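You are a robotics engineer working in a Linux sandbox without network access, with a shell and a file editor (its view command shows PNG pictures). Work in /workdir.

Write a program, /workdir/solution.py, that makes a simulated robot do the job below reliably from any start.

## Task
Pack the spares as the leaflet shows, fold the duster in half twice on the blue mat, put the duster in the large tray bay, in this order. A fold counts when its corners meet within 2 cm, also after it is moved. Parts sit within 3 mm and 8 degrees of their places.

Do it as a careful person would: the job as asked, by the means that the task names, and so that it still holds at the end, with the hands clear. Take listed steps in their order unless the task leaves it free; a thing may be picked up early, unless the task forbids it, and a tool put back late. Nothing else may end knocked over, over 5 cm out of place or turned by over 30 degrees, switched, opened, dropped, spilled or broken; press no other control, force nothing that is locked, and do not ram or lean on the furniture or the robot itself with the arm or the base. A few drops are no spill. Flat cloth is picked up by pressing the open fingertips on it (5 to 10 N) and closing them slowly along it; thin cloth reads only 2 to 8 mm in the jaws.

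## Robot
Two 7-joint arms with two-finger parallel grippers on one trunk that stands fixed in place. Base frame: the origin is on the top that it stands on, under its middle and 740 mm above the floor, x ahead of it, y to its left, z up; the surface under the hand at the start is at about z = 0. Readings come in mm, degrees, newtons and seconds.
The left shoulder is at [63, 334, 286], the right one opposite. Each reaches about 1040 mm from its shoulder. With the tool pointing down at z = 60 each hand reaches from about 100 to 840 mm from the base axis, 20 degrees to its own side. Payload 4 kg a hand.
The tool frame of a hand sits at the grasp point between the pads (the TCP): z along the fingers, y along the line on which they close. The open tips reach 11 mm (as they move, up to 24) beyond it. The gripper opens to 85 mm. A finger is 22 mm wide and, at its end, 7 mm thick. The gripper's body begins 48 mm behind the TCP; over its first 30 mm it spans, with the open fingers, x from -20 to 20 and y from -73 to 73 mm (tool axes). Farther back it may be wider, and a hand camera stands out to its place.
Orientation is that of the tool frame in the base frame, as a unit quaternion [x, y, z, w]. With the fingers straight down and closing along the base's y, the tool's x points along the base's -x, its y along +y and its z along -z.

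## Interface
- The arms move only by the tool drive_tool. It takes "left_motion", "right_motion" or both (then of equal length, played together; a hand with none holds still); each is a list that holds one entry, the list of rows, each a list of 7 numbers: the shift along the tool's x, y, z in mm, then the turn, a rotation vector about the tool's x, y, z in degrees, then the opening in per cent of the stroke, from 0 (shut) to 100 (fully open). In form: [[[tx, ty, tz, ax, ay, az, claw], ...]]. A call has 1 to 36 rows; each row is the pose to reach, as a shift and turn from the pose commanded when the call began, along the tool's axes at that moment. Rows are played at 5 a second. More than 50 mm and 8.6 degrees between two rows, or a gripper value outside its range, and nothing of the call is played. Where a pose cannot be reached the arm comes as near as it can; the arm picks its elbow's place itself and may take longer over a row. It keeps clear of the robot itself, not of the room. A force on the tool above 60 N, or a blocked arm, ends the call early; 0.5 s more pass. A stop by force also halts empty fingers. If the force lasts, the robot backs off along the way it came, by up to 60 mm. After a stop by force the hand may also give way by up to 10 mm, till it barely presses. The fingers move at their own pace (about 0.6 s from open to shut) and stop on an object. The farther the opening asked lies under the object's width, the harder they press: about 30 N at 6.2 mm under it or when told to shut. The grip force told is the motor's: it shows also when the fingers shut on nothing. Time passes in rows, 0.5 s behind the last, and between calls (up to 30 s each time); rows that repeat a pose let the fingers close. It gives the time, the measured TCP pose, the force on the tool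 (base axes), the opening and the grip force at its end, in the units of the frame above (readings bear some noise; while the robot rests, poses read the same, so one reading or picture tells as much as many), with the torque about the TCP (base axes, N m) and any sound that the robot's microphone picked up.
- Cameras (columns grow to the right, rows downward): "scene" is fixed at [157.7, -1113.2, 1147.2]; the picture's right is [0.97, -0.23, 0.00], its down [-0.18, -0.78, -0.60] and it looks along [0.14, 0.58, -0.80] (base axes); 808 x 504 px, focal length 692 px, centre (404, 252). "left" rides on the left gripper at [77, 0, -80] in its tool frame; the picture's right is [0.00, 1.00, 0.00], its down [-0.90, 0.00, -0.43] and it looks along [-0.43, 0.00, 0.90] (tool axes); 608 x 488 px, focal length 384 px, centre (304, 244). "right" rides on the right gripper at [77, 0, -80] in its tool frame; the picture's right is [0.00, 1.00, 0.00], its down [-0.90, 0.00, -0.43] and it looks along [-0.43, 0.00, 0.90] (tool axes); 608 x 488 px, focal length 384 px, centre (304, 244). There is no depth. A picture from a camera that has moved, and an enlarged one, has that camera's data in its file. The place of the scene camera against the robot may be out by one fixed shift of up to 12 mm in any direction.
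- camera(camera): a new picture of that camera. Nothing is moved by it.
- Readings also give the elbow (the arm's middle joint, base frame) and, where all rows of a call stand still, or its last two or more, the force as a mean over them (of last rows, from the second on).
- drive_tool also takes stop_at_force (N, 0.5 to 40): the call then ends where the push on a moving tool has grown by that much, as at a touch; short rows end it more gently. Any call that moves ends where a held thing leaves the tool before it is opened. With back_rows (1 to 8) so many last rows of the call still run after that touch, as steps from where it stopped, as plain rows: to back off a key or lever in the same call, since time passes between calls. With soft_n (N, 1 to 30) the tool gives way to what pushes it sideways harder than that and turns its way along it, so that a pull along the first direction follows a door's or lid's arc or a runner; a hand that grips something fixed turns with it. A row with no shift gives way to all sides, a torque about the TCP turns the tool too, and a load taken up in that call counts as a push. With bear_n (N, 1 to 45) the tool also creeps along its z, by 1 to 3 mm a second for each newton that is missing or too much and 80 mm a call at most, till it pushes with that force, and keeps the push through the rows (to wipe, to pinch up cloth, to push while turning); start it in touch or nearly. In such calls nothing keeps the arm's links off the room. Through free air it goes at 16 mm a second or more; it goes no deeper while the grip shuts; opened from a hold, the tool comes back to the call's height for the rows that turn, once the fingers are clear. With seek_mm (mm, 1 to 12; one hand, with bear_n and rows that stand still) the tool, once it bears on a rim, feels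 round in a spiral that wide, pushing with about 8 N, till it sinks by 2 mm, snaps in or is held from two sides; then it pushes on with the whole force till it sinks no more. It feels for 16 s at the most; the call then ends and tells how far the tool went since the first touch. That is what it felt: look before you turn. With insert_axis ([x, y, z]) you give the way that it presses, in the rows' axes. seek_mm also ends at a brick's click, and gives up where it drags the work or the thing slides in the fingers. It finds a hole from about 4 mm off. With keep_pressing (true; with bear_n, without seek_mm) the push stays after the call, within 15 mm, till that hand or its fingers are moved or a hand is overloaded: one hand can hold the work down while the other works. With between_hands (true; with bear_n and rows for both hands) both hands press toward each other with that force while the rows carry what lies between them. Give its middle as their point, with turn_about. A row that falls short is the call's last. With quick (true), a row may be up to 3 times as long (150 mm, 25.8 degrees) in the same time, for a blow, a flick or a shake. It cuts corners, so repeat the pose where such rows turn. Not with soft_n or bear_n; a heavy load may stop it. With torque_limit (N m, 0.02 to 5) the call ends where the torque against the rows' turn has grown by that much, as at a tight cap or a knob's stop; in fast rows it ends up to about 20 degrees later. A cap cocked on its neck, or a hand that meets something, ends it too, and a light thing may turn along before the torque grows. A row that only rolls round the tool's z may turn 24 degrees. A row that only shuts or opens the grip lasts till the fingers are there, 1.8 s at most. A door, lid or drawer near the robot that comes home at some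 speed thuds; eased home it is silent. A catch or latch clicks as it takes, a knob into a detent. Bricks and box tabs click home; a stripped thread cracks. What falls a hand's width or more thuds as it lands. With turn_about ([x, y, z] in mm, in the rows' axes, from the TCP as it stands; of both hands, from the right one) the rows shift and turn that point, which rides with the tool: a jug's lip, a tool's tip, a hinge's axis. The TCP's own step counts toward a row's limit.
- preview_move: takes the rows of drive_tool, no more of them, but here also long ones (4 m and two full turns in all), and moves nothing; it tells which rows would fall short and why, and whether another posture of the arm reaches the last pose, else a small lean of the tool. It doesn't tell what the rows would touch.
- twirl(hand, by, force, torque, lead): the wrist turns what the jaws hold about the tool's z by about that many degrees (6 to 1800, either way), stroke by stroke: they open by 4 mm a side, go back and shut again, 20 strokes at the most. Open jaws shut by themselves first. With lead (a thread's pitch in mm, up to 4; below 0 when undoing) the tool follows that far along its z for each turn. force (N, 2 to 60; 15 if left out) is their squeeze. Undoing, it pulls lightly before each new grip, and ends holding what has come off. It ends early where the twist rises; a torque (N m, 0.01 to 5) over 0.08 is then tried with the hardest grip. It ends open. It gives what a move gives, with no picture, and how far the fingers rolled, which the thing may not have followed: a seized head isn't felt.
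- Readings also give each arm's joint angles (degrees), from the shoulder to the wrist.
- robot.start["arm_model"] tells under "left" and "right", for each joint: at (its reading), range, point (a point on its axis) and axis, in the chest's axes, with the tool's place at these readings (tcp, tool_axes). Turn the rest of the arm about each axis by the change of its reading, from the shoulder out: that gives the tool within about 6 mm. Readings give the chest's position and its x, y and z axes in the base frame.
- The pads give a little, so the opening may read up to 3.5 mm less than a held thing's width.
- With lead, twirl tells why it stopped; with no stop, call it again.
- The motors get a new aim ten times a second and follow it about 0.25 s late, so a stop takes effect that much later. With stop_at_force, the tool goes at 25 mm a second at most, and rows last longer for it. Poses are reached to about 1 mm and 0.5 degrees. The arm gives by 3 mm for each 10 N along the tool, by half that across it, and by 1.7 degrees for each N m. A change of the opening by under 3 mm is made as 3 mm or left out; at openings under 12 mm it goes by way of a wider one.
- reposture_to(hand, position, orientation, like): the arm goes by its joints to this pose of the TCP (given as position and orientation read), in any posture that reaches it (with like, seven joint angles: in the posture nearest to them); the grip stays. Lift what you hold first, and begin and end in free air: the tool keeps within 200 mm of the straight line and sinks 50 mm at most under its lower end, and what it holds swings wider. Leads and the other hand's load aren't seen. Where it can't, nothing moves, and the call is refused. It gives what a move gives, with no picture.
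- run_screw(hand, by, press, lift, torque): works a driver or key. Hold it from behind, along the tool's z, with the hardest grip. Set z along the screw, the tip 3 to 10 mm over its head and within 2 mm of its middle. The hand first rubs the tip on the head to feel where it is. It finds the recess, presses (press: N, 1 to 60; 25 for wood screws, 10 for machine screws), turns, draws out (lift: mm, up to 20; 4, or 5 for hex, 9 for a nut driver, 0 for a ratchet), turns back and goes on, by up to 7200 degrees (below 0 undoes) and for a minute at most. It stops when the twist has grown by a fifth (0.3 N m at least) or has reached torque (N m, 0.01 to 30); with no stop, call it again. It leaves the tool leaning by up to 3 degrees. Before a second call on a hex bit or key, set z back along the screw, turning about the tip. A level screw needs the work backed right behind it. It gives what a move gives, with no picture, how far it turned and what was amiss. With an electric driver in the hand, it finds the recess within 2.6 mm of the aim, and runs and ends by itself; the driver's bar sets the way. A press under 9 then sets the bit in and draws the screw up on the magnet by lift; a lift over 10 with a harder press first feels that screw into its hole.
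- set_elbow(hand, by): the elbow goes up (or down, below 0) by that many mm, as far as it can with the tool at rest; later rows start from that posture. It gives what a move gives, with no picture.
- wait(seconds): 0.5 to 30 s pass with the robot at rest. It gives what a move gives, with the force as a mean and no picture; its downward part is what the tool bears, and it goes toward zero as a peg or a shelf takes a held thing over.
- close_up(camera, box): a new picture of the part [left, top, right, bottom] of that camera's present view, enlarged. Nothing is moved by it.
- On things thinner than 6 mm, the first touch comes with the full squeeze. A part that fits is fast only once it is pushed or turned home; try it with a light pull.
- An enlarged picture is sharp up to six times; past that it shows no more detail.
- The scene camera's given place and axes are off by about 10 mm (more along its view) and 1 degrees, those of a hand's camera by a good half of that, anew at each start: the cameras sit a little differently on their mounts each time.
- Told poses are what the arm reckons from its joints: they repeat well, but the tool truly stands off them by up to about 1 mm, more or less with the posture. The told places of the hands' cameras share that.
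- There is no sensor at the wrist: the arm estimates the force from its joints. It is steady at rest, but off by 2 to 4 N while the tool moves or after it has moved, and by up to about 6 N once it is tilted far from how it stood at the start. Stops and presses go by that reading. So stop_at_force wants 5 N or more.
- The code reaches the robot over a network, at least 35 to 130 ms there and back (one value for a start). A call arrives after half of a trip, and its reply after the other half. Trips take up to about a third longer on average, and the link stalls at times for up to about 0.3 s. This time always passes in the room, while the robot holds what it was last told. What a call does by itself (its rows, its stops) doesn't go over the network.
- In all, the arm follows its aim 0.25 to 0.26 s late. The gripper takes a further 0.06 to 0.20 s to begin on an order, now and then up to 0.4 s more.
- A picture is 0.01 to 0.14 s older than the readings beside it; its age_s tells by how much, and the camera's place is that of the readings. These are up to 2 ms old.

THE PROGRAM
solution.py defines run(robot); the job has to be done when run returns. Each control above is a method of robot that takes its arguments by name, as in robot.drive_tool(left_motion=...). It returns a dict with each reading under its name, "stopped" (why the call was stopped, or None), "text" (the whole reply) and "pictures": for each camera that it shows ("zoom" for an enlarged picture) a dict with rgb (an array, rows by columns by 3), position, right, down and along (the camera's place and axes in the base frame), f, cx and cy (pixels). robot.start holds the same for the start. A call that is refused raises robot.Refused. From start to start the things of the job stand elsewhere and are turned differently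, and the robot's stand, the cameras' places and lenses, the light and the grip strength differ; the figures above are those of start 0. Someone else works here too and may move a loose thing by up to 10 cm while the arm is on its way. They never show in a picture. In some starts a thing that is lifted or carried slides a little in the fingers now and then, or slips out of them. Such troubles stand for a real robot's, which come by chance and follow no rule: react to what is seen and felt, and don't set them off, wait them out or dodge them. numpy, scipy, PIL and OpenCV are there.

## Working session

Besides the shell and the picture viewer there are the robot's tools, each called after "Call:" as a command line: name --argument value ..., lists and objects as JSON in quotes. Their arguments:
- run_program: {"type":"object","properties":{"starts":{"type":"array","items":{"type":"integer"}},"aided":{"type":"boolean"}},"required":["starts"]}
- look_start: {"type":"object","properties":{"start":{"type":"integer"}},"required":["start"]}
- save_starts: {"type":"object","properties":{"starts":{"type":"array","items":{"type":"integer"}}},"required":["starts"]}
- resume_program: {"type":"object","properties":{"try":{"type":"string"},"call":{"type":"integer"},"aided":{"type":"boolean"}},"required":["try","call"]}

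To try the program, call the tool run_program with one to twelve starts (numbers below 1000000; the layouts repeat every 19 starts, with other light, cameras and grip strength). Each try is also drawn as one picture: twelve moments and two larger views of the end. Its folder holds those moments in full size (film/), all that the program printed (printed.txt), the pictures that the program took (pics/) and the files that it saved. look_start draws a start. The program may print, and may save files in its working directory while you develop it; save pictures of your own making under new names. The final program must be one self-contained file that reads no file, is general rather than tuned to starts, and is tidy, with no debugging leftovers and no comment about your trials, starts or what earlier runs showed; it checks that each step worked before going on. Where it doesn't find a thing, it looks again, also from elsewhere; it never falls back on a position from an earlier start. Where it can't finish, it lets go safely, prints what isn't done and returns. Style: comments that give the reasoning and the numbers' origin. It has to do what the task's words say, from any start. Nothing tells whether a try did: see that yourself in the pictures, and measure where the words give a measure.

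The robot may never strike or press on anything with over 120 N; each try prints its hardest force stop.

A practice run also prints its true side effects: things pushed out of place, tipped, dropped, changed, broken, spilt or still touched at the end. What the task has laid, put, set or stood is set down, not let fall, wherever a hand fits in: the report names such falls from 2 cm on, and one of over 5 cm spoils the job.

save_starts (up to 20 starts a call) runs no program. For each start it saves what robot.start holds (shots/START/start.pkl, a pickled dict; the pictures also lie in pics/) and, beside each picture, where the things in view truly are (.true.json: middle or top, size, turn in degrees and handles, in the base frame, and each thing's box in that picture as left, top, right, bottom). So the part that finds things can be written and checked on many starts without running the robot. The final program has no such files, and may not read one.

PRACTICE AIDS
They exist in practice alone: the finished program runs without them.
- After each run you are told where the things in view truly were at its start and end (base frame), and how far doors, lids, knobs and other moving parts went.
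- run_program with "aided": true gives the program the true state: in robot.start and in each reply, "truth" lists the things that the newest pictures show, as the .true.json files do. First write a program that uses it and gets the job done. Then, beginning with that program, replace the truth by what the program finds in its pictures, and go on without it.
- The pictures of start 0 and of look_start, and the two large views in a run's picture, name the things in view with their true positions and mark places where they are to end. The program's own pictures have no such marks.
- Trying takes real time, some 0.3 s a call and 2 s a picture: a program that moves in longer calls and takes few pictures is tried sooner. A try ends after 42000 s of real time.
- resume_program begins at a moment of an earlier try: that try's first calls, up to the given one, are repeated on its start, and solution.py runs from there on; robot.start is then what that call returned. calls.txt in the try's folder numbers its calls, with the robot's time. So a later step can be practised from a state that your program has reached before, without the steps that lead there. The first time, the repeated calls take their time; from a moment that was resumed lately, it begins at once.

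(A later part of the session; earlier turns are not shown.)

Call:
run_program --starts '[44,45,46,47,48,49,50,51,52,53,54,55]' --aided true

```text
start 44: the program ran to its end; ended at 549 s after 234 calls; force stops 0; side effects: none; picture: runs/198_start44/film.png
truly, at the start (base frame, mm): spares tray middle [389.0, -438.0, 12.0], turned -45.0 degrees; red wire nozzle middle [615.0, -474.0, 23.0], turned -31.0 degrees; yellow wire nozzle middle [413.0, -666.0, 23.0], turned -77.0 degrees; green wire nozzle middle [561.0, -465.0, 23.0], turned -75.0 degrees; spare sensor middle [615.0, -416.0, 23.0], turned -34.0 degrees; oil dropper middle [577.0, -654.0, 37.0], turned -20.0 degrees; grease pot middle [475.0, -701.0, 16.0], turned -46.0 degrees; test wire spool middle [552.0, -525.0, 17.0], turned -35.0 degrees; fuse pack middle [452.0, -638.0, 16.0], turned -69.0 degrees; duster middle [184.0, -192.0, 23.0], its own corners [[86.0, -217.0, 16.0], [173.0, -241.0, 5.0], [193.0, -240.0, 18.0], [220.0, -118.0, 4.0]], 24% lying open; blue mat top [159.0, -201.0, 3.0], turned -45.0 degrees; large tray bay top [344.0, -483.0, 4.0], turned -45.0 degrees; leaflet middle [606.0, -135.0, 133.0], turned -55.0 degrees
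truly, at the end (base frame, mm): spares tray middle [389.0, -438.0, 12.0], turned -45.0 degrees; red wire nozzle middle [615.0, -474.0, 23.0], turned -31.0 degrees; yellow wire nozzle middle [413.0, -666.0, 23.0], turned -77.0 degrees; green wire nozzle middle [561.0, -465.0, 23.0], turned -75.0 degrees; spare sensor middle [615.0, -416.0, 23.0], turned -34.0 degrees; oil dropper middle [577.0, -654.0, 37.0], turned -20.0 degrees; grease pot middle [475.0, -701.0, 16.0], turned -46.0 degrees; test wire spool middle [552.0, -525.0, 17.0], turned -35.0 degrees; fuse pack middle [452.0, -638.0, 16.0], turned -69.0 degrees; duster middle [363.0, -504.0, 11.0], its own corners [[366.0, -410.0, 21.0], [371.0, -424.0, 5.0], [368.0, -419.0, 5.0], [357.0, -410.0, 11.0]], 24% lying open; blue mat top [159.0, -201.0, 3.0], turned -45.0 degrees; large tray bay top [344.0, -483.0, 4.0], turned -45.0 degrees; leaflet middle [606.0, -135.0, 133.0], turned -55.0 degrees
Done: the spares are packed, and the folded duster lies in the bay.

start 45: the program ran to its end; ended at 600 s after 265 calls; force stops 0; side effects: none; picture: runs/198_start45/film.png
truly, at the start (base frame, mm): spares tray middle [354.0, -403.0, 12.0], turned -45.0 degrees; red wire nozzle middle [575.0, -561.0, 23.0], turned -18.0 degrees; yellow wire nozzle middle [359.0, -650.0, 23.0], turned -48.0 degrees; green wire nozzle middle [539.0, -516.0, 23.0], turned -22.0 degrees; spare sensor middle [571.0, -323.0, 23.0], turned -23.0 degrees; oil dropper middle [484.0, -583.0, 37.0], turned -52.0 degrees; grease pot middle [453.0, -638.0, 16.0], turned -64.0 degrees; test wire spool middle [504.0, -468.0, 17.0], turned -46.0 degrees; fuse pack middle [433.0, -551.0, 16.0], turned -58.0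 degrees; duster middle [148.0, -157.0, 23.0], its own corners [[51.0, -182.0, 16.0], [137.0, -205.0, 5.0], [158.0, -205.0, 18.0], [185.0, -83.0, 4.0]], 24% lying open; blue mat top [124.0, -166.0, 3.0], turned -45.0 degrees; large tray bay top [309.0, -448.0, 4.0], turned -45.0 degrees; leaflet middle [614.0, -134.0, 133.0], turned -49.0 degrees
truly, at the end (base frame, mm): spares tray middle [354.0, -403.0, 12.0], turned -45.0 degrees; red wire nozzle middle [575.0, -561.0, 23.0], turned -18.0 degrees; yellow wire nozzle middle [359.0, -650.0, 23.0], turned -48.0 degrees; green wire nozzle middle [539.0, -516.0, 23.0], turned -22.0 degrees; spare sensor middle [571.0, -323.0, 23.0], turned -23.0 degrees; oil dropper middle [484.0, -583.0, 37.0], turned -52.0 degrees; grease pot middle [453.0, -638.0, 16.0], turned -64.0 degrees; test wire spool middle [504.0, -468.0, 17.0], turned -46.0 degrees; fuse pack middle [433.0, -551.0, 16.0], turned -58.0 degrees; duster middle [335.0, -472.0, 9.0], its own corners [[332.0, -379.0, 6.0], [334.0, -383.0, 5.0], [341.0, -383.0, 20.0], [331.0, -380.0, 8.0]], 25% lying open; blue mat top [124.0, -166.0, 3.0], turned -45.0 degrees; large tray bay top [309.0, -448.0, 4.0], turned -45.0 degrees
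Done: the spares are packed, and the folded duster lies in the bay.

start 46: the program ran to its end; ended at 577 s after 254 calls; force stops 0; side effects: none; picture: runs/198_start46/film.png
truly, at the start (base frame, mm): spares tray middle [389.0, -438.0, 12.0], turned -45.0 degrees; red wire nozzle middle [523.0, -565.0, 23.0], turned -50.0 degrees; yellow wire nozzle middle [429.0, -642.0, 23.0], turned -41.0 degrees; green wire nozzle middle [532.0, -613.0, 23.0], turned -33.0 degrees; spare sensor middle [596.0, -472.0, 23.0], turned -55.0 degrees; oil dropper middle [643.0, -579.0, 37.0], turned -14.0 degrees; grease pot middle [455.0, -700.0, 16.0], turned -74.0 degrees; test wire spool middle [551.0, -527.0, 17.0], turned -66.0 degrees; fuse pack middle [458.0, -602.0, 16.0], turned -45.0 degrees; duster middle [184.0, -192.0, 23.0], its own corners [[86.0, -217.0, 16.0], [173.0, -241.0, 5.0], [193.0, -240.0, 18.0], [220.0, -118.0, 4.0]], 24% lying open; blue mat top [159.0, -202.0, 3.0], turned -45.0 degrees; large tray bay top [344.0, -483.0, 4.0], turned -45.0 degrees; leaflet middle [577.0, -136.0, 133.0], turned -48.0 degrees
truly, at the end (base frame, mm): spares tray middle [389.0, -438.0, 12.0], turned -45.0 degrees; red wire nozzle middle [523.0, -565.0, 23.0], turned -50.0 degrees; yellow wire nozzle middle [429.0, -642.0, 23.0], turned -41.0 degrees; green wire nozzle middle [532.0, -613.0, 23.0], turned -33.0 degrees; spare sensor middle [596.0, -472.0, 23.0], turned -55.0 degrees; oil dropper middle [643.0, -579.0, 37.0], turned -14.0 degrees; grease pot middle [455.0, -700.0, 16.0], turned -74.0 degrees; test wire spool middle [551.0, -527.0, 17.0], turned -66.0 degrees; fuse pack middle [458.0, -602.0, 16.0], turned -45.0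 degrees; duster middle [371.0, -509.0, 11.0], its own corners [[379.0, -422.0, 6.0], [380.0, -418.0, 11.0], [388.0, -422.0, 17.0], [374.0, -422.0, 5.0]], 24% lying open; blue mat top [159.0, -202.0, 3.0], turned -45.0 degrees; large tray bay top [344.0, -483.0, 4.0], turned -45.0 degrees; leaflet middle [577.0, -136.0, 133.0], turned -48.0 degrees
The duster is not folded neatly enough.
Not done: the duster is not folded and put away (it does not lie in the bay with its corners together).

start 47: the program ran to its end; ended at 617 s after 274 calls; force stops 0; side effects: none; picture: runs/198_start47/film.png
truly, at the start (base frame, mm): spares tray middle [354.0, -403.0, 12.0], turned -45.0 degrees; red wire nozzle middle [556.0, -579.0, 23.0], turned -59.0 degrees; yellow wire nozzle middle [342.0, -650.0, 23.0], turned -50.0 degrees; green wire nozzle middle [552.0, -517.0, 23.0], turned -19.0 degrees; spare sensor middle [527.0, -463.0, 23.0], turned -31.0 degrees; oil dropper middle [606.0, -474.0, 37.0], turned -43.0 degrees; grease pot middle [410.0, -589.0, 16.0], turned -84.0 degrees; test wire spool middle [490.0, -496.0, 17.0], turned -53.0 degrees; fuse pack middle [462.0, -541.0, 16.0], turned -55.0 degrees; duster middle [148.0, -157.0, 23.0], its own corners [[51.0, -182.0, 16.0], [137.0, -205.0, 5.0], [158.0, -205.0, 18.0], [185.0, -83.0, 4.0]], 24% lying open; blue mat top [124.0, -166.0, 3.0], turned -45.0 degrees; large tray bay top [309.0, -448.0, 4.0], turned -45.0 degrees; leaflet middle [575.0, -81.0, 133.0], turned -63.0 degrees
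truly, at the end (base frame, mm): spares tray middle [354.0, -403.0, 12.0], turned -45.0 degrees; red wire nozzle middle [556.0, -579.0, 23.0], turned -59.0 degrees; yellow wire nozzle middle [342.0, -650.0, 23.0], turned -50.0 degrees; green wire nozzle middle [552.0, -517.0, 23.0], turned -19.0 degrees; spare sensor middle [527.0, -463.0, 23.0], turned -31.0 degrees; oil dropper middle [606.0, -474.0, 37.0], turned -43.0 degrees; grease pot middle [410.0, -589.0, 16.0], turned -84.0 degrees; test wire spool middle [490.0, -496.0, 17.0], turned -53.0 degrees; fuse pack middle [462.0, -541.0, 16.0], turned -55.0 degrees; duster middle [333.0, -467.0, 10.0], its own corners [[337.0, -379.0, 19.0], [328.0, -369.0, 16.0], [334.0, -381.0, 6.0], [334.0, -383.0, 5.0]], 26% lying open; blue mat top [124.0, -166.0, 3.0], turned -45.0 degrees; large tray bay top [309.0, -448.0, 4.0], turned -45.0 degrees
The duster is not folded neatly enough.
Not done: the duster is not folded and put away (it does not lie in the bay with its corners together).

start 48: the program ran to its end; ended at 545 s after 239 calls; force stops 0; side effects: none; picture: runs/198_start48/film.png
truly, at the start (base frame, mm): spares tray middle [354.0, -403.0, 12.0], turned -45.0 degrees; red wire nozzle middle [553.0, -585.0, 23.0], turned -61.0 degrees; yellow wire nozzle middle [408.0, -583.0, 23.0], turned -62.0 degrees; green wire nozzle middle [376.0, -639.0, 23.0], turned -57.0 degrees; spare sensor middle [549.0, -464.0, 23.0], turned -45.0 degrees; oil dropper middle [599.0, -555.0, 37.0], turned -60.0 degrees; grease pot middle [427.0, -663.0, 16.0], turned -32.0 degrees; test wire spool middle [489.0, -510.0, 17.0], turned -55.0 degrees; fuse pack middle [451.0, -550.0, 16.0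], turned -40.0 degrees; duster middle [148.0, -157.0, 23.0], its own corners [[51.0, -182.0, 16.0], [137.0, -205.0, 5.0], [158.0, -205.0, 18.0], [185.0, -83.0, 4.0]], 24% lying open; blue mat top [124.0, -166.0, 3.0], turned -45.0 degrees; large tray bay top [309.0, -448.0, 4.0], turned -45.0 degrees; leaflet middle [590.0, -187.0, 133.0], turned -44.0 degrees
truly, at the end (base frame, mm): spares tray middle [354.0, -403.0, 12.0], turned -45.0 degrees; red wire nozzle middle [553.0, -585.0, 23.0], turned -61.0 degrees; yellow wire nozzle middle [408.0, -583.0, 23.0], turned -62.0 degrees; green wire nozzle middle [376.0, -639.0, 23.0], turned -57.0 degrees; spare sensor middle [549.0, -464.0, 23.0], turned -45.0 degrees; oil dropper middle [599.0, -555.0, 37.0], turned -60.0 degrees; grease pot middle [427.0, -663.0, 16.0], turned -32.0 degrees; test wire spool middle [489.0, -510.0, 17.0], turned -55.0 degrees; fuse pack middle [451.0, -550.0, 16.0], turned -40.0 degrees; duster middle [338.0, -474.0, 10.0], its own corners [[339.0, -385.0, 21.0], [347.0, -383.0, 14.0], [337.0, -385.0, 13.0], [334.0, -385.0, 5.0]], 26% lying open; blue mat top [124.0, -166.0, 3.0], turned -45.0 degrees; large tray bay top [309.0, -448.0, 4.0], turned -45.0 degrees; leaflet middle [590.0, -187.0, 133.0], turned -44.0 degrees
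Done: the spares are packed, and the folded duster lies in the bay.

start 49: the program ran to its end; ended at 519 s after 227 calls; force stops 0; side effects: none; picture: runs/198_start49/film.png
truly, at the start (base frame, mm): spares tray middle [354.0, -403.0, 12.0], turned -45.0 degrees; red wire nozzle middle [521.0, -623.0, 23.0], turned -38.0 degrees; yellow wire nozzle middle [402.0, -568.0, 23.0], turned -74.0 degrees; green wire nozzle middle [565.0, -534.0, 23.0], turned -72.0 degrees; spare sensor middle [593.0, -405.0, 23.0], turned -43.0 degrees; oil dropper middle [672.0, -420.0, 37.0], turned -43.0 degrees; grease pot middle [377.0, -630.0, 16.0], turned -66.0 degrees; test wire spool middle [503.0, -507.0, 17.0], turned -62.0 degrees; fuse pack middle [476.0, -572.0, 16.0], turned -38.0 degrees; duster middle [148.0, -157.0, 23.0], its own corners [[51.0, -182.0, 16.0], [137.0, -205.0, 5.0], [158.0, -205.0, 18.0], [185.0, -83.0, 4.0]], 24% lying open; blue mat top [124.0, -166.0, 3.0], turned -45.0 degrees; large tray bay top [309.0, -448.0, 4.0], turned -45.0 degrees; leaflet middle [603.0, -113.0, 133.0], turned -47.0 degrees
truly, at the end (base frame, mm): spares tray middle [354.0, -403.0, 12.0], turned -45.0 degrees; red wire nozzle middle [521.0, -623.0, 23.0], turned -38.0 degrees; yellow wire nozzle middle [402.0, -568.0, 23.0], turned -74.0 degrees; green wire nozzle middle [565.0, -534.0, 23.0], turned -72.0 degrees; spare sensor middle [593.0, -405.0, 23.0], turned -43.0 degrees; oil dropper middle [672.0, -420.0, 37.0], turned -43.0 degrees; grease pot middle [377.0, -630.0, 16.0], turned -66.0 degrees; test wire spool middle [503.0, -507.0, 17.0], turned -62.0 degrees; fuse pack middle [476.0, -572.0, 16.0], turned -38.0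 degrees; duster middle [331.0, -465.0, 11.0], its own corners [[342.0, -381.0, 6.0], [337.0, -378.0, 7.0], [321.0, -370.0, 11.0], [344.0, -385.0, 6.0]], 26% lying open; blue mat top [124.0, -166.0, 3.0], turned -45.0 degrees; large tray bay top [309.0, -448.0, 4.0], turned -45.0 degrees
The duster is not folded neatly enough.
Not done: the duster is not folded and put away (it does not lie in the bay with its corners together).

start 50: the program ran to its end; ended at 533 s after 223 calls; force stops 0; side effects: none; picture: runs/198_start50/film.png
truly, at the start (base frame, mm): spares tray middle [354.0, -403.0, 12.0], turned -45.0 degrees; red wire nozzle middle [525.0, -610.0, 23.0], turned -6.0 degrees; yellow wire nozzle middle [372.0, -654.0, 23.0], turned -81.0 degrees; green wire nozzle middle [570.0, -536.0, 23.0], turned -37.0 degrees; spare sensor middle [568.0, -404.0, 23.0], turned -69.0 degrees; oil dropper middle [628.0, -465.0, 37.0], turned -70.0 degrees; grease pot middle [453.0, -645.0, 16.0], turned -52.0 degrees; test wire spool middle [482.0, -499.0, 17.0], turned -47.0 degrees; fuse pack middle [417.0, -584.0, 16.0], turned -64.0 degrees; duster middle [148.0, -157.0, 23.0], its own corners [[51.0, -182.0, 16.0], [137.0, -205.0, 5.0], [158.0, -205.0, 18.0], [185.0, -83.0, 4.0]], 24% lying open; blue mat top [124.0, -166.0, 3.0], turned -45.0 degrees; large tray bay top [309.0, -448.0, 4.0], turned -45.0 degrees; leaflet middle [591.0, -110.0, 133.0], turned -61.0 degrees
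truly, at the end (base frame, mm): spares tray middle [354.0, -403.0, 12.0], turned -45.0 degrees; red wire nozzle middle [525.0, -610.0, 23.0], turned -6.0 degrees; yellow wire nozzle middle [372.0, -654.0, 23.0], turned -81.0 degrees; green wire nozzle middle [570.0, -536.0, 23.0], turned -37.0 degrees; spare sensor middle [568.0, -404.0, 23.0], turned -69.0 degrees; oil dropper middle [628.0, -465.0, 37.0], turned -70.0 degrees; grease pot middle [453.0, -645.0, 16.0], turned -52.0 degrees; test wire spool middle [482.0, -499.0, 17.0], turned -47.0 degrees; fuse pack middle [417.0, -584.0, 16.0], turned -64.0 degrees; duster middle [182.0, -147.0, 6.0], its own corners [[176.0, 46.0, 16.0], [355.0, -143.0, 4.0], [192.0, -339.0, 5.0], [5.0, -158.0, 15.0]], 92% lying open; blue mat top [124.0, -166.0, 3.0], turned -45.0 degrees; large tray bay top [309.0, -448.0, 4.0], turned -45.0 degrees
An attempt at the duster broke off: practice limit.
Not done: the duster is not folded and put away (it does not lie in the bay with its corners together).

start 51: the program ran to its end; ended at 595 s after 248 calls; force stops 0; side effects: none; picture: runs/198_start51/film.png
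truly, at the start (base frame, mm): spares tray middle [354.0, -403.0, 12.0], turned -45.0 degrees; red wire nozzle middle [559.0, -437.0, 23.0], turned -19.0 degrees; yellow wire nozzle middle [373.0, -596.0, 23.0], turned -33.0 degrees; green wire nozzle middle [507.0, -633.0, 23.0], turned -28.0 degrees; spare sensor middle [578.0, -351.0, 23.0], turned -45.0 degrees; oil dropper middle [514.0, -552.0, 37.0], turned -20.0 degrees; grease pot middle [398.0, -645.0, 16.0], turned -48.0 degrees; test wire spool middle [493.0, -475.0, 17.0], turned -36.0 degrees; fuse pack middle [449.0, -601.0, 16.0], turned -58.0 degrees; duster middle [148.0, -157.0, 23.0], its own corners [[51.0, -182.0, 16.0], [137.0, -205.0, 5.0], [158.0, -205.0, 18.0], [185.0, -83.0, 4.0]], 24% lying open; blue mat top [124.0, -166.0, 3.0], turned -45.0 degrees; large tray bay top [309.0, -448.0, 4.0], turned -45.0 degrees; leaflet middle [603.0, -146.0, 133.0], turned -39.0 degrees
truly, at the end (base frame, mm): spares tray middle [354.0, -403.0, 12.0], turned -45.0 degrees; red wire nozzle middle [559.0, -437.0, 23.0], turned -19.0 degrees; yellow wire nozzle middle [373.0, -596.0, 23.0], turned -33.0 degrees; green wire nozzle middle [507.0, -633.0, 23.0], turned -28.0 degrees; spare sensor middle [578.0, -351.0, 23.0], turned -45.0 degrees; oil dropper middle [514.0, -552.0, 37.0], turned -20.0 degrees; grease pot middle [398.0, -645.0, 16.0], turned -48.0 degrees; test wire spool middle [493.0, -475.0, 17.0], turned -36.0 degrees; fuse pack middle [449.0, -601.0, 16.0], turned -58.0 degrees; duster middle [338.0, -474.0, 9.0], its own corners [[345.0, -388.0, 9.0], [339.0, -390.0, 18.0], [333.0, -382.0, 21.0], [340.0, -386.0, 5.0]], 25% lying open; blue mat top [124.0, -166.0, 3.0], turned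 -45.0 degrees; large tray bay top [309.0, -448.0, 4.0], turned -45.0 degrees; leaflet middle [603.0, -146.0, 133.0], turned -39.0 degrees
Done: the spares are packed, and the folded duster lies in the bay.

start 52: the program ran to its end; ended at 478 s after 209 calls; force stops 0; side effects: none; picture: runs/198_start52/film.png
truly, at the start (base frame, mm): spares tray middle [354.0, -403.0, 12.0], turned -45.0 degrees; red wire nozzle middle [533.0, -617.0, 23.0], turned -32.0 degrees; yellow wire nozzle middle [360.0, -636.0, 23.0], turned -33.0 degrees; green wire nozzle middle [491.0, -592.0, 23.0], turned -45.0 degrees; spare sensor middle [532.0, -480.0, 23.0], turned -50.0 degrees; oil dropper middle [661.0, -452.0, 37.0], turned -53.0 degrees; grease pot middle [431.0, -642.0, 16.0], turned -54.0 degrees; test wire spool middle [595.0, -417.0, 17.0], turned -19.0 degrees; fuse pack middle [493.0, -501.0, 16.0], turned -59.0 degrees; duster middle [148.0, -157.0, 23.0], its own corners [[51.0, -182.0, 16.0], [137.0, -205.0, 5.0], [158.0, -205.0, 18.0], [185.0, -83.0, 4.0]], 24% lying open; blue mat top [124.0, -166.0, 3.0], turned -45.0 degrees; large tray bay top [309.0, -448.0, 4.0], turned -45.0 degrees; leaflet middle [593.0, -137.0, 133.0], turned -58.0 degrees
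truly, at the end (base frame, mm): spares tray middle [354.0, -403.0, 12.0], turned -45.0 degrees; red wire nozzle middle [533.0, -617.0, 23.0], turned -32.0 degrees; yellow wire nozzle middle [360.0, -636.0, 23.0], turned -33.0 degrees; green wire nozzle middle [491.0, -592.0, 23.0], turned -45.0 degrees; spare sensor middle [532.0, -480.0, 23.0], turned -50.0 degrees; oil dropper middle [661.0, -452.0, 37.0], turned -53.0 degrees; grease pot middle [431.0, -642.0, 16.0], turned -54.0 degrees; test wire spool middle [595.0, -417.0, 17.0], turned -19.0 degrees; fuse pack middle [493.0, -501.0, 16.0], turned -59.0 degrees; duster middle [338.0, -470.0, 10.0], its own corners [[338.0, -377.0, 12.0], [356.0, -392.0, 22.0], [344.0, -384.0, 19.0], [335.0, -380.0, 9.0]], 25% lying open; blue mat top [124.0, -166.0, 3.0], turned -45.0 degrees; large tray bay top [309.0, -448.0, 4.0], turned -45.0 degrees; leaflet middle [593.0, -137.0, 133.0], turned -58.0 degrees
Done: the spares are packed, and the folded duster lies in the bay.

start 53: the program ran to its end; ended at 406 s after 184 calls; force stops 0; side effects: none; picture: runs/198_start53/film.png
truly, at the start (base frame, mm): spares tray middle [354.0, -403.0, 12.0], turned -45.0 degrees; red wire nozzle middle [513.0, -630.0, 23.0], turned -35.0 degrees; yellow wire nozzle middle [381.0, -624.0, 23.0], turned -56.0 degrees; green wire nozzle middle [582.0, -563.0, 23.0], turned -51.0 degrees; spare sensor middle [600.0, -420.0, 23.0], turned -26.0 degrees; oil dropper middle [652.0, -438.0, 37.0], turned -16.0 degrees; grease pot middle [445.0, -651.0, 16.0], turned -62.0 degrees; test wire spool middle [493.0, -518.0, 17.0], turned -52.0 degrees; fuse pack middle [449.0, -560.0, 16.0], turned -26.0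 degrees; duster middle [148.0, -157.0, 23.0], its own corners [[51.0, -182.0, 16.0], [137.0, -205.0, 5.0], [158.0, -205.0, 18.0], [185.0, -83.0, 4.0]], 24% lying open; blue mat top [124.0, -166.0, 3.0], turned -45.0 degrees; large tray bay top [309.0, -448.0, 4.0], turned -45.0 degrees; leaflet middle [580.0, -145.0, 133.0], turned -46.0 degrees
truly, at the end (base frame, mm): spares tray middle [354.0, -403.0, 12.0], turned -45.0 degrees; red wire nozzle middle [513.0, -630.0, 23.0], turned -35.0 degrees; yellow wire nozzle middle [381.0, -624.0, 23.0], turned -56.0 degrees; green wire nozzle middle [582.0, -563.0, 23.0], turned -51.0 degrees; spare sensor middle [600.0, -420.0, 23.0], turned -26.0 degrees; oil dropper middle [652.0, -438.0, 37.0], turned -16.0 degrees; grease pot middle [445.0, -651.0, 16.0], turned -62.0 degrees; test wire spool middle [493.0, -518.0, 17.0], turned -52.0 degrees; fuse pack middle [449.0, -560.0, 16.0], turned -26.0 degrees; duster middle [334.0, -476.0, 11.0], its own corners [[317.0, -393.0, 8.0], [330.0, -396.0, 9.0], [314.0, -378.0, 8.0], [326.0, -395.0, 8.0]], 27% lying open; blue mat top [124.0, -166.0, 3.0], turned -45.0 degrees; large tray bay top [309.0, -448.0, 4.0], turned -45.0 degrees; leaflet middle [580.0, -145.0, 133.0], turned -46.0 degrees
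The duster is not folded neatly enough.
Not done: the duster is not folded and put away (it does not lie in the bay with its corners together).

start 54: the program ran to its end; ended at 359 s after 164 calls; force stops 0; side effects: none; picture: runs/198_start54/film.png
truly, at the start (base frame, mm): spares tray middle [354.0, -403.0, 12.0], turned -45.0 degrees; red wire nozzle middle [538.0, -580.0, 23.0], turned -46.0 degrees; yellow wire nozzle middle [400.0, -603.0, 23.0], turned -41.0 degrees; green wire nozzle middle [508.0, -629.0, 23.0], turned -16.0 degrees; spare sensor middle [611.0, -355.0, 23.0], turned -37.0 degrees; oil dropper middle [649.0, -448.0, 37.0], turned -8.0 degrees; grease pot middle [406.0, -674.0, 16.0], turned -32.0 degrees; test wire spool middle [490.0, -501.0, 17.0], turned -52.0 degrees; fuse pack middle [482.0, -567.0, 16.0], turned -61.0 degrees; duster middle [148.0, -157.0, 23.0], its own corners [[51.0, -182.0, 16.0], [137.0, -205.0, 5.0], [158.0, -205.0, 18.0], [185.0, -83.0, 4.0]], 24% lying open; blue mat top [124.0, -166.0, 3.0], turned -45.0 degrees; large tray bay top [309.0, -448.0, 4.0], turned -45.0 degrees; leaflet middle [603.0, -126.0, 133.0], turned -52.0 degrees
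truly, at the end (base frame, mm): spares tray middle [354.0, -403.0, 12.0], turned -45.0 degrees; red wire nozzle middle [538.0, -580.0, 23.0], turned -46.0 degrees; yellow wire nozzle middle [400.0, -603.0, 23.0], turned -41.0 degrees; green wire nozzle middle [508.0, -629.0, 23.0], turned -16.0 degrees; spare sensor middle [611.0, -355.0, 23.0], turned -37.0 degrees; oil dropper middle [649.0, -448.0, 37.0], turned -8.0 degrees; grease pot middle [406.0, -674.0, 16.0], turned -32.0 degrees; test wire spool middle [490.0, -501.0, 17.0], turned -52.0 degrees; fuse pack middle [482.0, -567.0, 16.0], turned -61.0 degrees; duster middle [336.0, -468.0, 12.0], its own corners [[340.0, -372.0, 5.0], [342.0, -379.0, 18.0], [343.0, -388.0, 5.0], [346.0, -386.0, 6.0]], 24% lying open; blue mat top [124.0, -166.0, 3.0], turned -45.0 degrees; large tray bay top [309.0, -448.0, 4.0], turned -45.0 degrees
Done: the spares are packed, and the folded duster lies in the bay.

start 55: the program ran to its end; ended at 357 s after 166 calls; force stops 0; side effects: none; picture: runs/198_start55/film.png
truly, at the start (base frame, mm): spares tray middle [389.0, -438.0, 12.0], turned -45.0 degrees; red wire nozzle middle [565.0, -654.0, 23.0], turned -68.0 degrees; yellow wire nozzle middle [430.0, -607.0, 23.0], turned -25.0 degrees; green wire nozzle middle [585.0, -617.0, 23.0], turned -65.0 degrees; spare sensor middle [617.0, -457.0, 23.0], turned -24.0 degrees; oil dropper middle [612.0, -564.0, 37.0], turned -26.0 degrees; grease pot middle [404.0, -663.0, 16.0], turned -78.0 degrees; test wire spool middle [542.0, -519.0, 17.0], turned -28.0 degrees; fuse pack middle [501.0, -570.0, 16.0], turned -75.0 degrees; duster middle [184.0, -192.0, 23.0], its own corners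 [[86.0, -217.0, 16.0], [173.0, -241.0, 5.0], [193.0, -240.0, 18.0], [220.0, -118.0, 4.0]], 24% lying open; blue mat top [159.0, -201.0, 3.0], turned -45.0 degrees; large tray bay top [344.0, -483.0, 4.0], turned -45.0 degrees; leaflet middle [577.0, -175.0, 133.0], turned -51.0 degrees
truly, at the end (base frame, mm): spares tray middle [389.0, -438.0, 12.0], turned -45.0 degrees; red wire nozzle middle [565.0, -654.0, 23.0], turned -68.0 degrees; yellow wire nozzle middle [430.0, -607.0, 23.0], turned -25.0 degrees; green wire nozzle middle [585.0, -617.0, 23.0], turned -65.0 degrees; spare sensor middle [617.0, -457.0, 23.0], turned -24.0 degrees; oil dropper middle [612.0, -564.0, 37.0], turned -26.0 degrees; grease pot middle [404.0, -663.0, 16.0], turned -78.0 degrees; test wire spool middle [542.0, -519.0, 17.0], turned -28.0 degrees; fuse pack middle [501.0, -570.0, 16.0], turned -75.0 degrees; duster middle [371.0, -510.0, 10.0], its own corners [[361.0, -424.0, 10.0], [367.0, -422.0, 7.0], [373.0, -416.0, 7.0], [378.0, -420.0, 8.0]], 24% lying open; blue mat top [159.0, -201.0, 3.0], turned -45.0 degrees; large tray bay top [344.0, -483.0, 4.0], turned -45.0 degrees; leaflet middle [577.0, -176.0, 133.0], turned -50.0 degrees
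The duster is not folded neatly enough.
Not done: the duster is not folded and put away (it does not lie in the bay with its corners together).
```

```bash
cd /workdir; ls; ls dev; wc -l dev/src/*.py
```

```text
dev
pics
runs
shots
solution.py
start0
tmp
__pycache__
base.py
batch.py
build.sh
chain.py
cl.py
clip.py
cset.py
draws.py
droptest.py
dv.py
ears.py
ed.py
even.py
even2.py
ex.py
ex2.py
ex3.py
ex4.py
ex5.py
ex6.py
ex7.py
ex8.py
exn.py
f.sh
f1.py
f2.py
flats.py
halves.py
harness.py
lays.py
lg.sh
main.py
maskchk.py
maskchk2.py
mc.py
mend7.py
mends.py
mends2.py
mends3.py
mends4.py
mends5.py
mends6.py
mk.sh
mont.py
once.py
opens.py
ov.py
page.py
q.py
quarters.py
r.sh
replay.py
shots.py
sides.py
snag.py
sp.py
src
src_16a
src_ctx11
src_ctx12
src_ctx13
src_ctx14
src_ctx15
src_ctx17
src_ctx18
src_ctx19
src_ctx20
src_ctx21
src_ctx9
st.py
stack.py
t.sh
tiles.py
v0.py
x2.py
   118 dev/src/a_head.py
   314 dev/src/b_see.py
   187 dev/src/c_move.py
   110 dev/src/d_bench.py
   430 dev/src/e_pack.py
   172 dev/src/f_outline.py
   696 dev/src/g_fold.py
    60 dev/src/z_run.py
  2087 total
```

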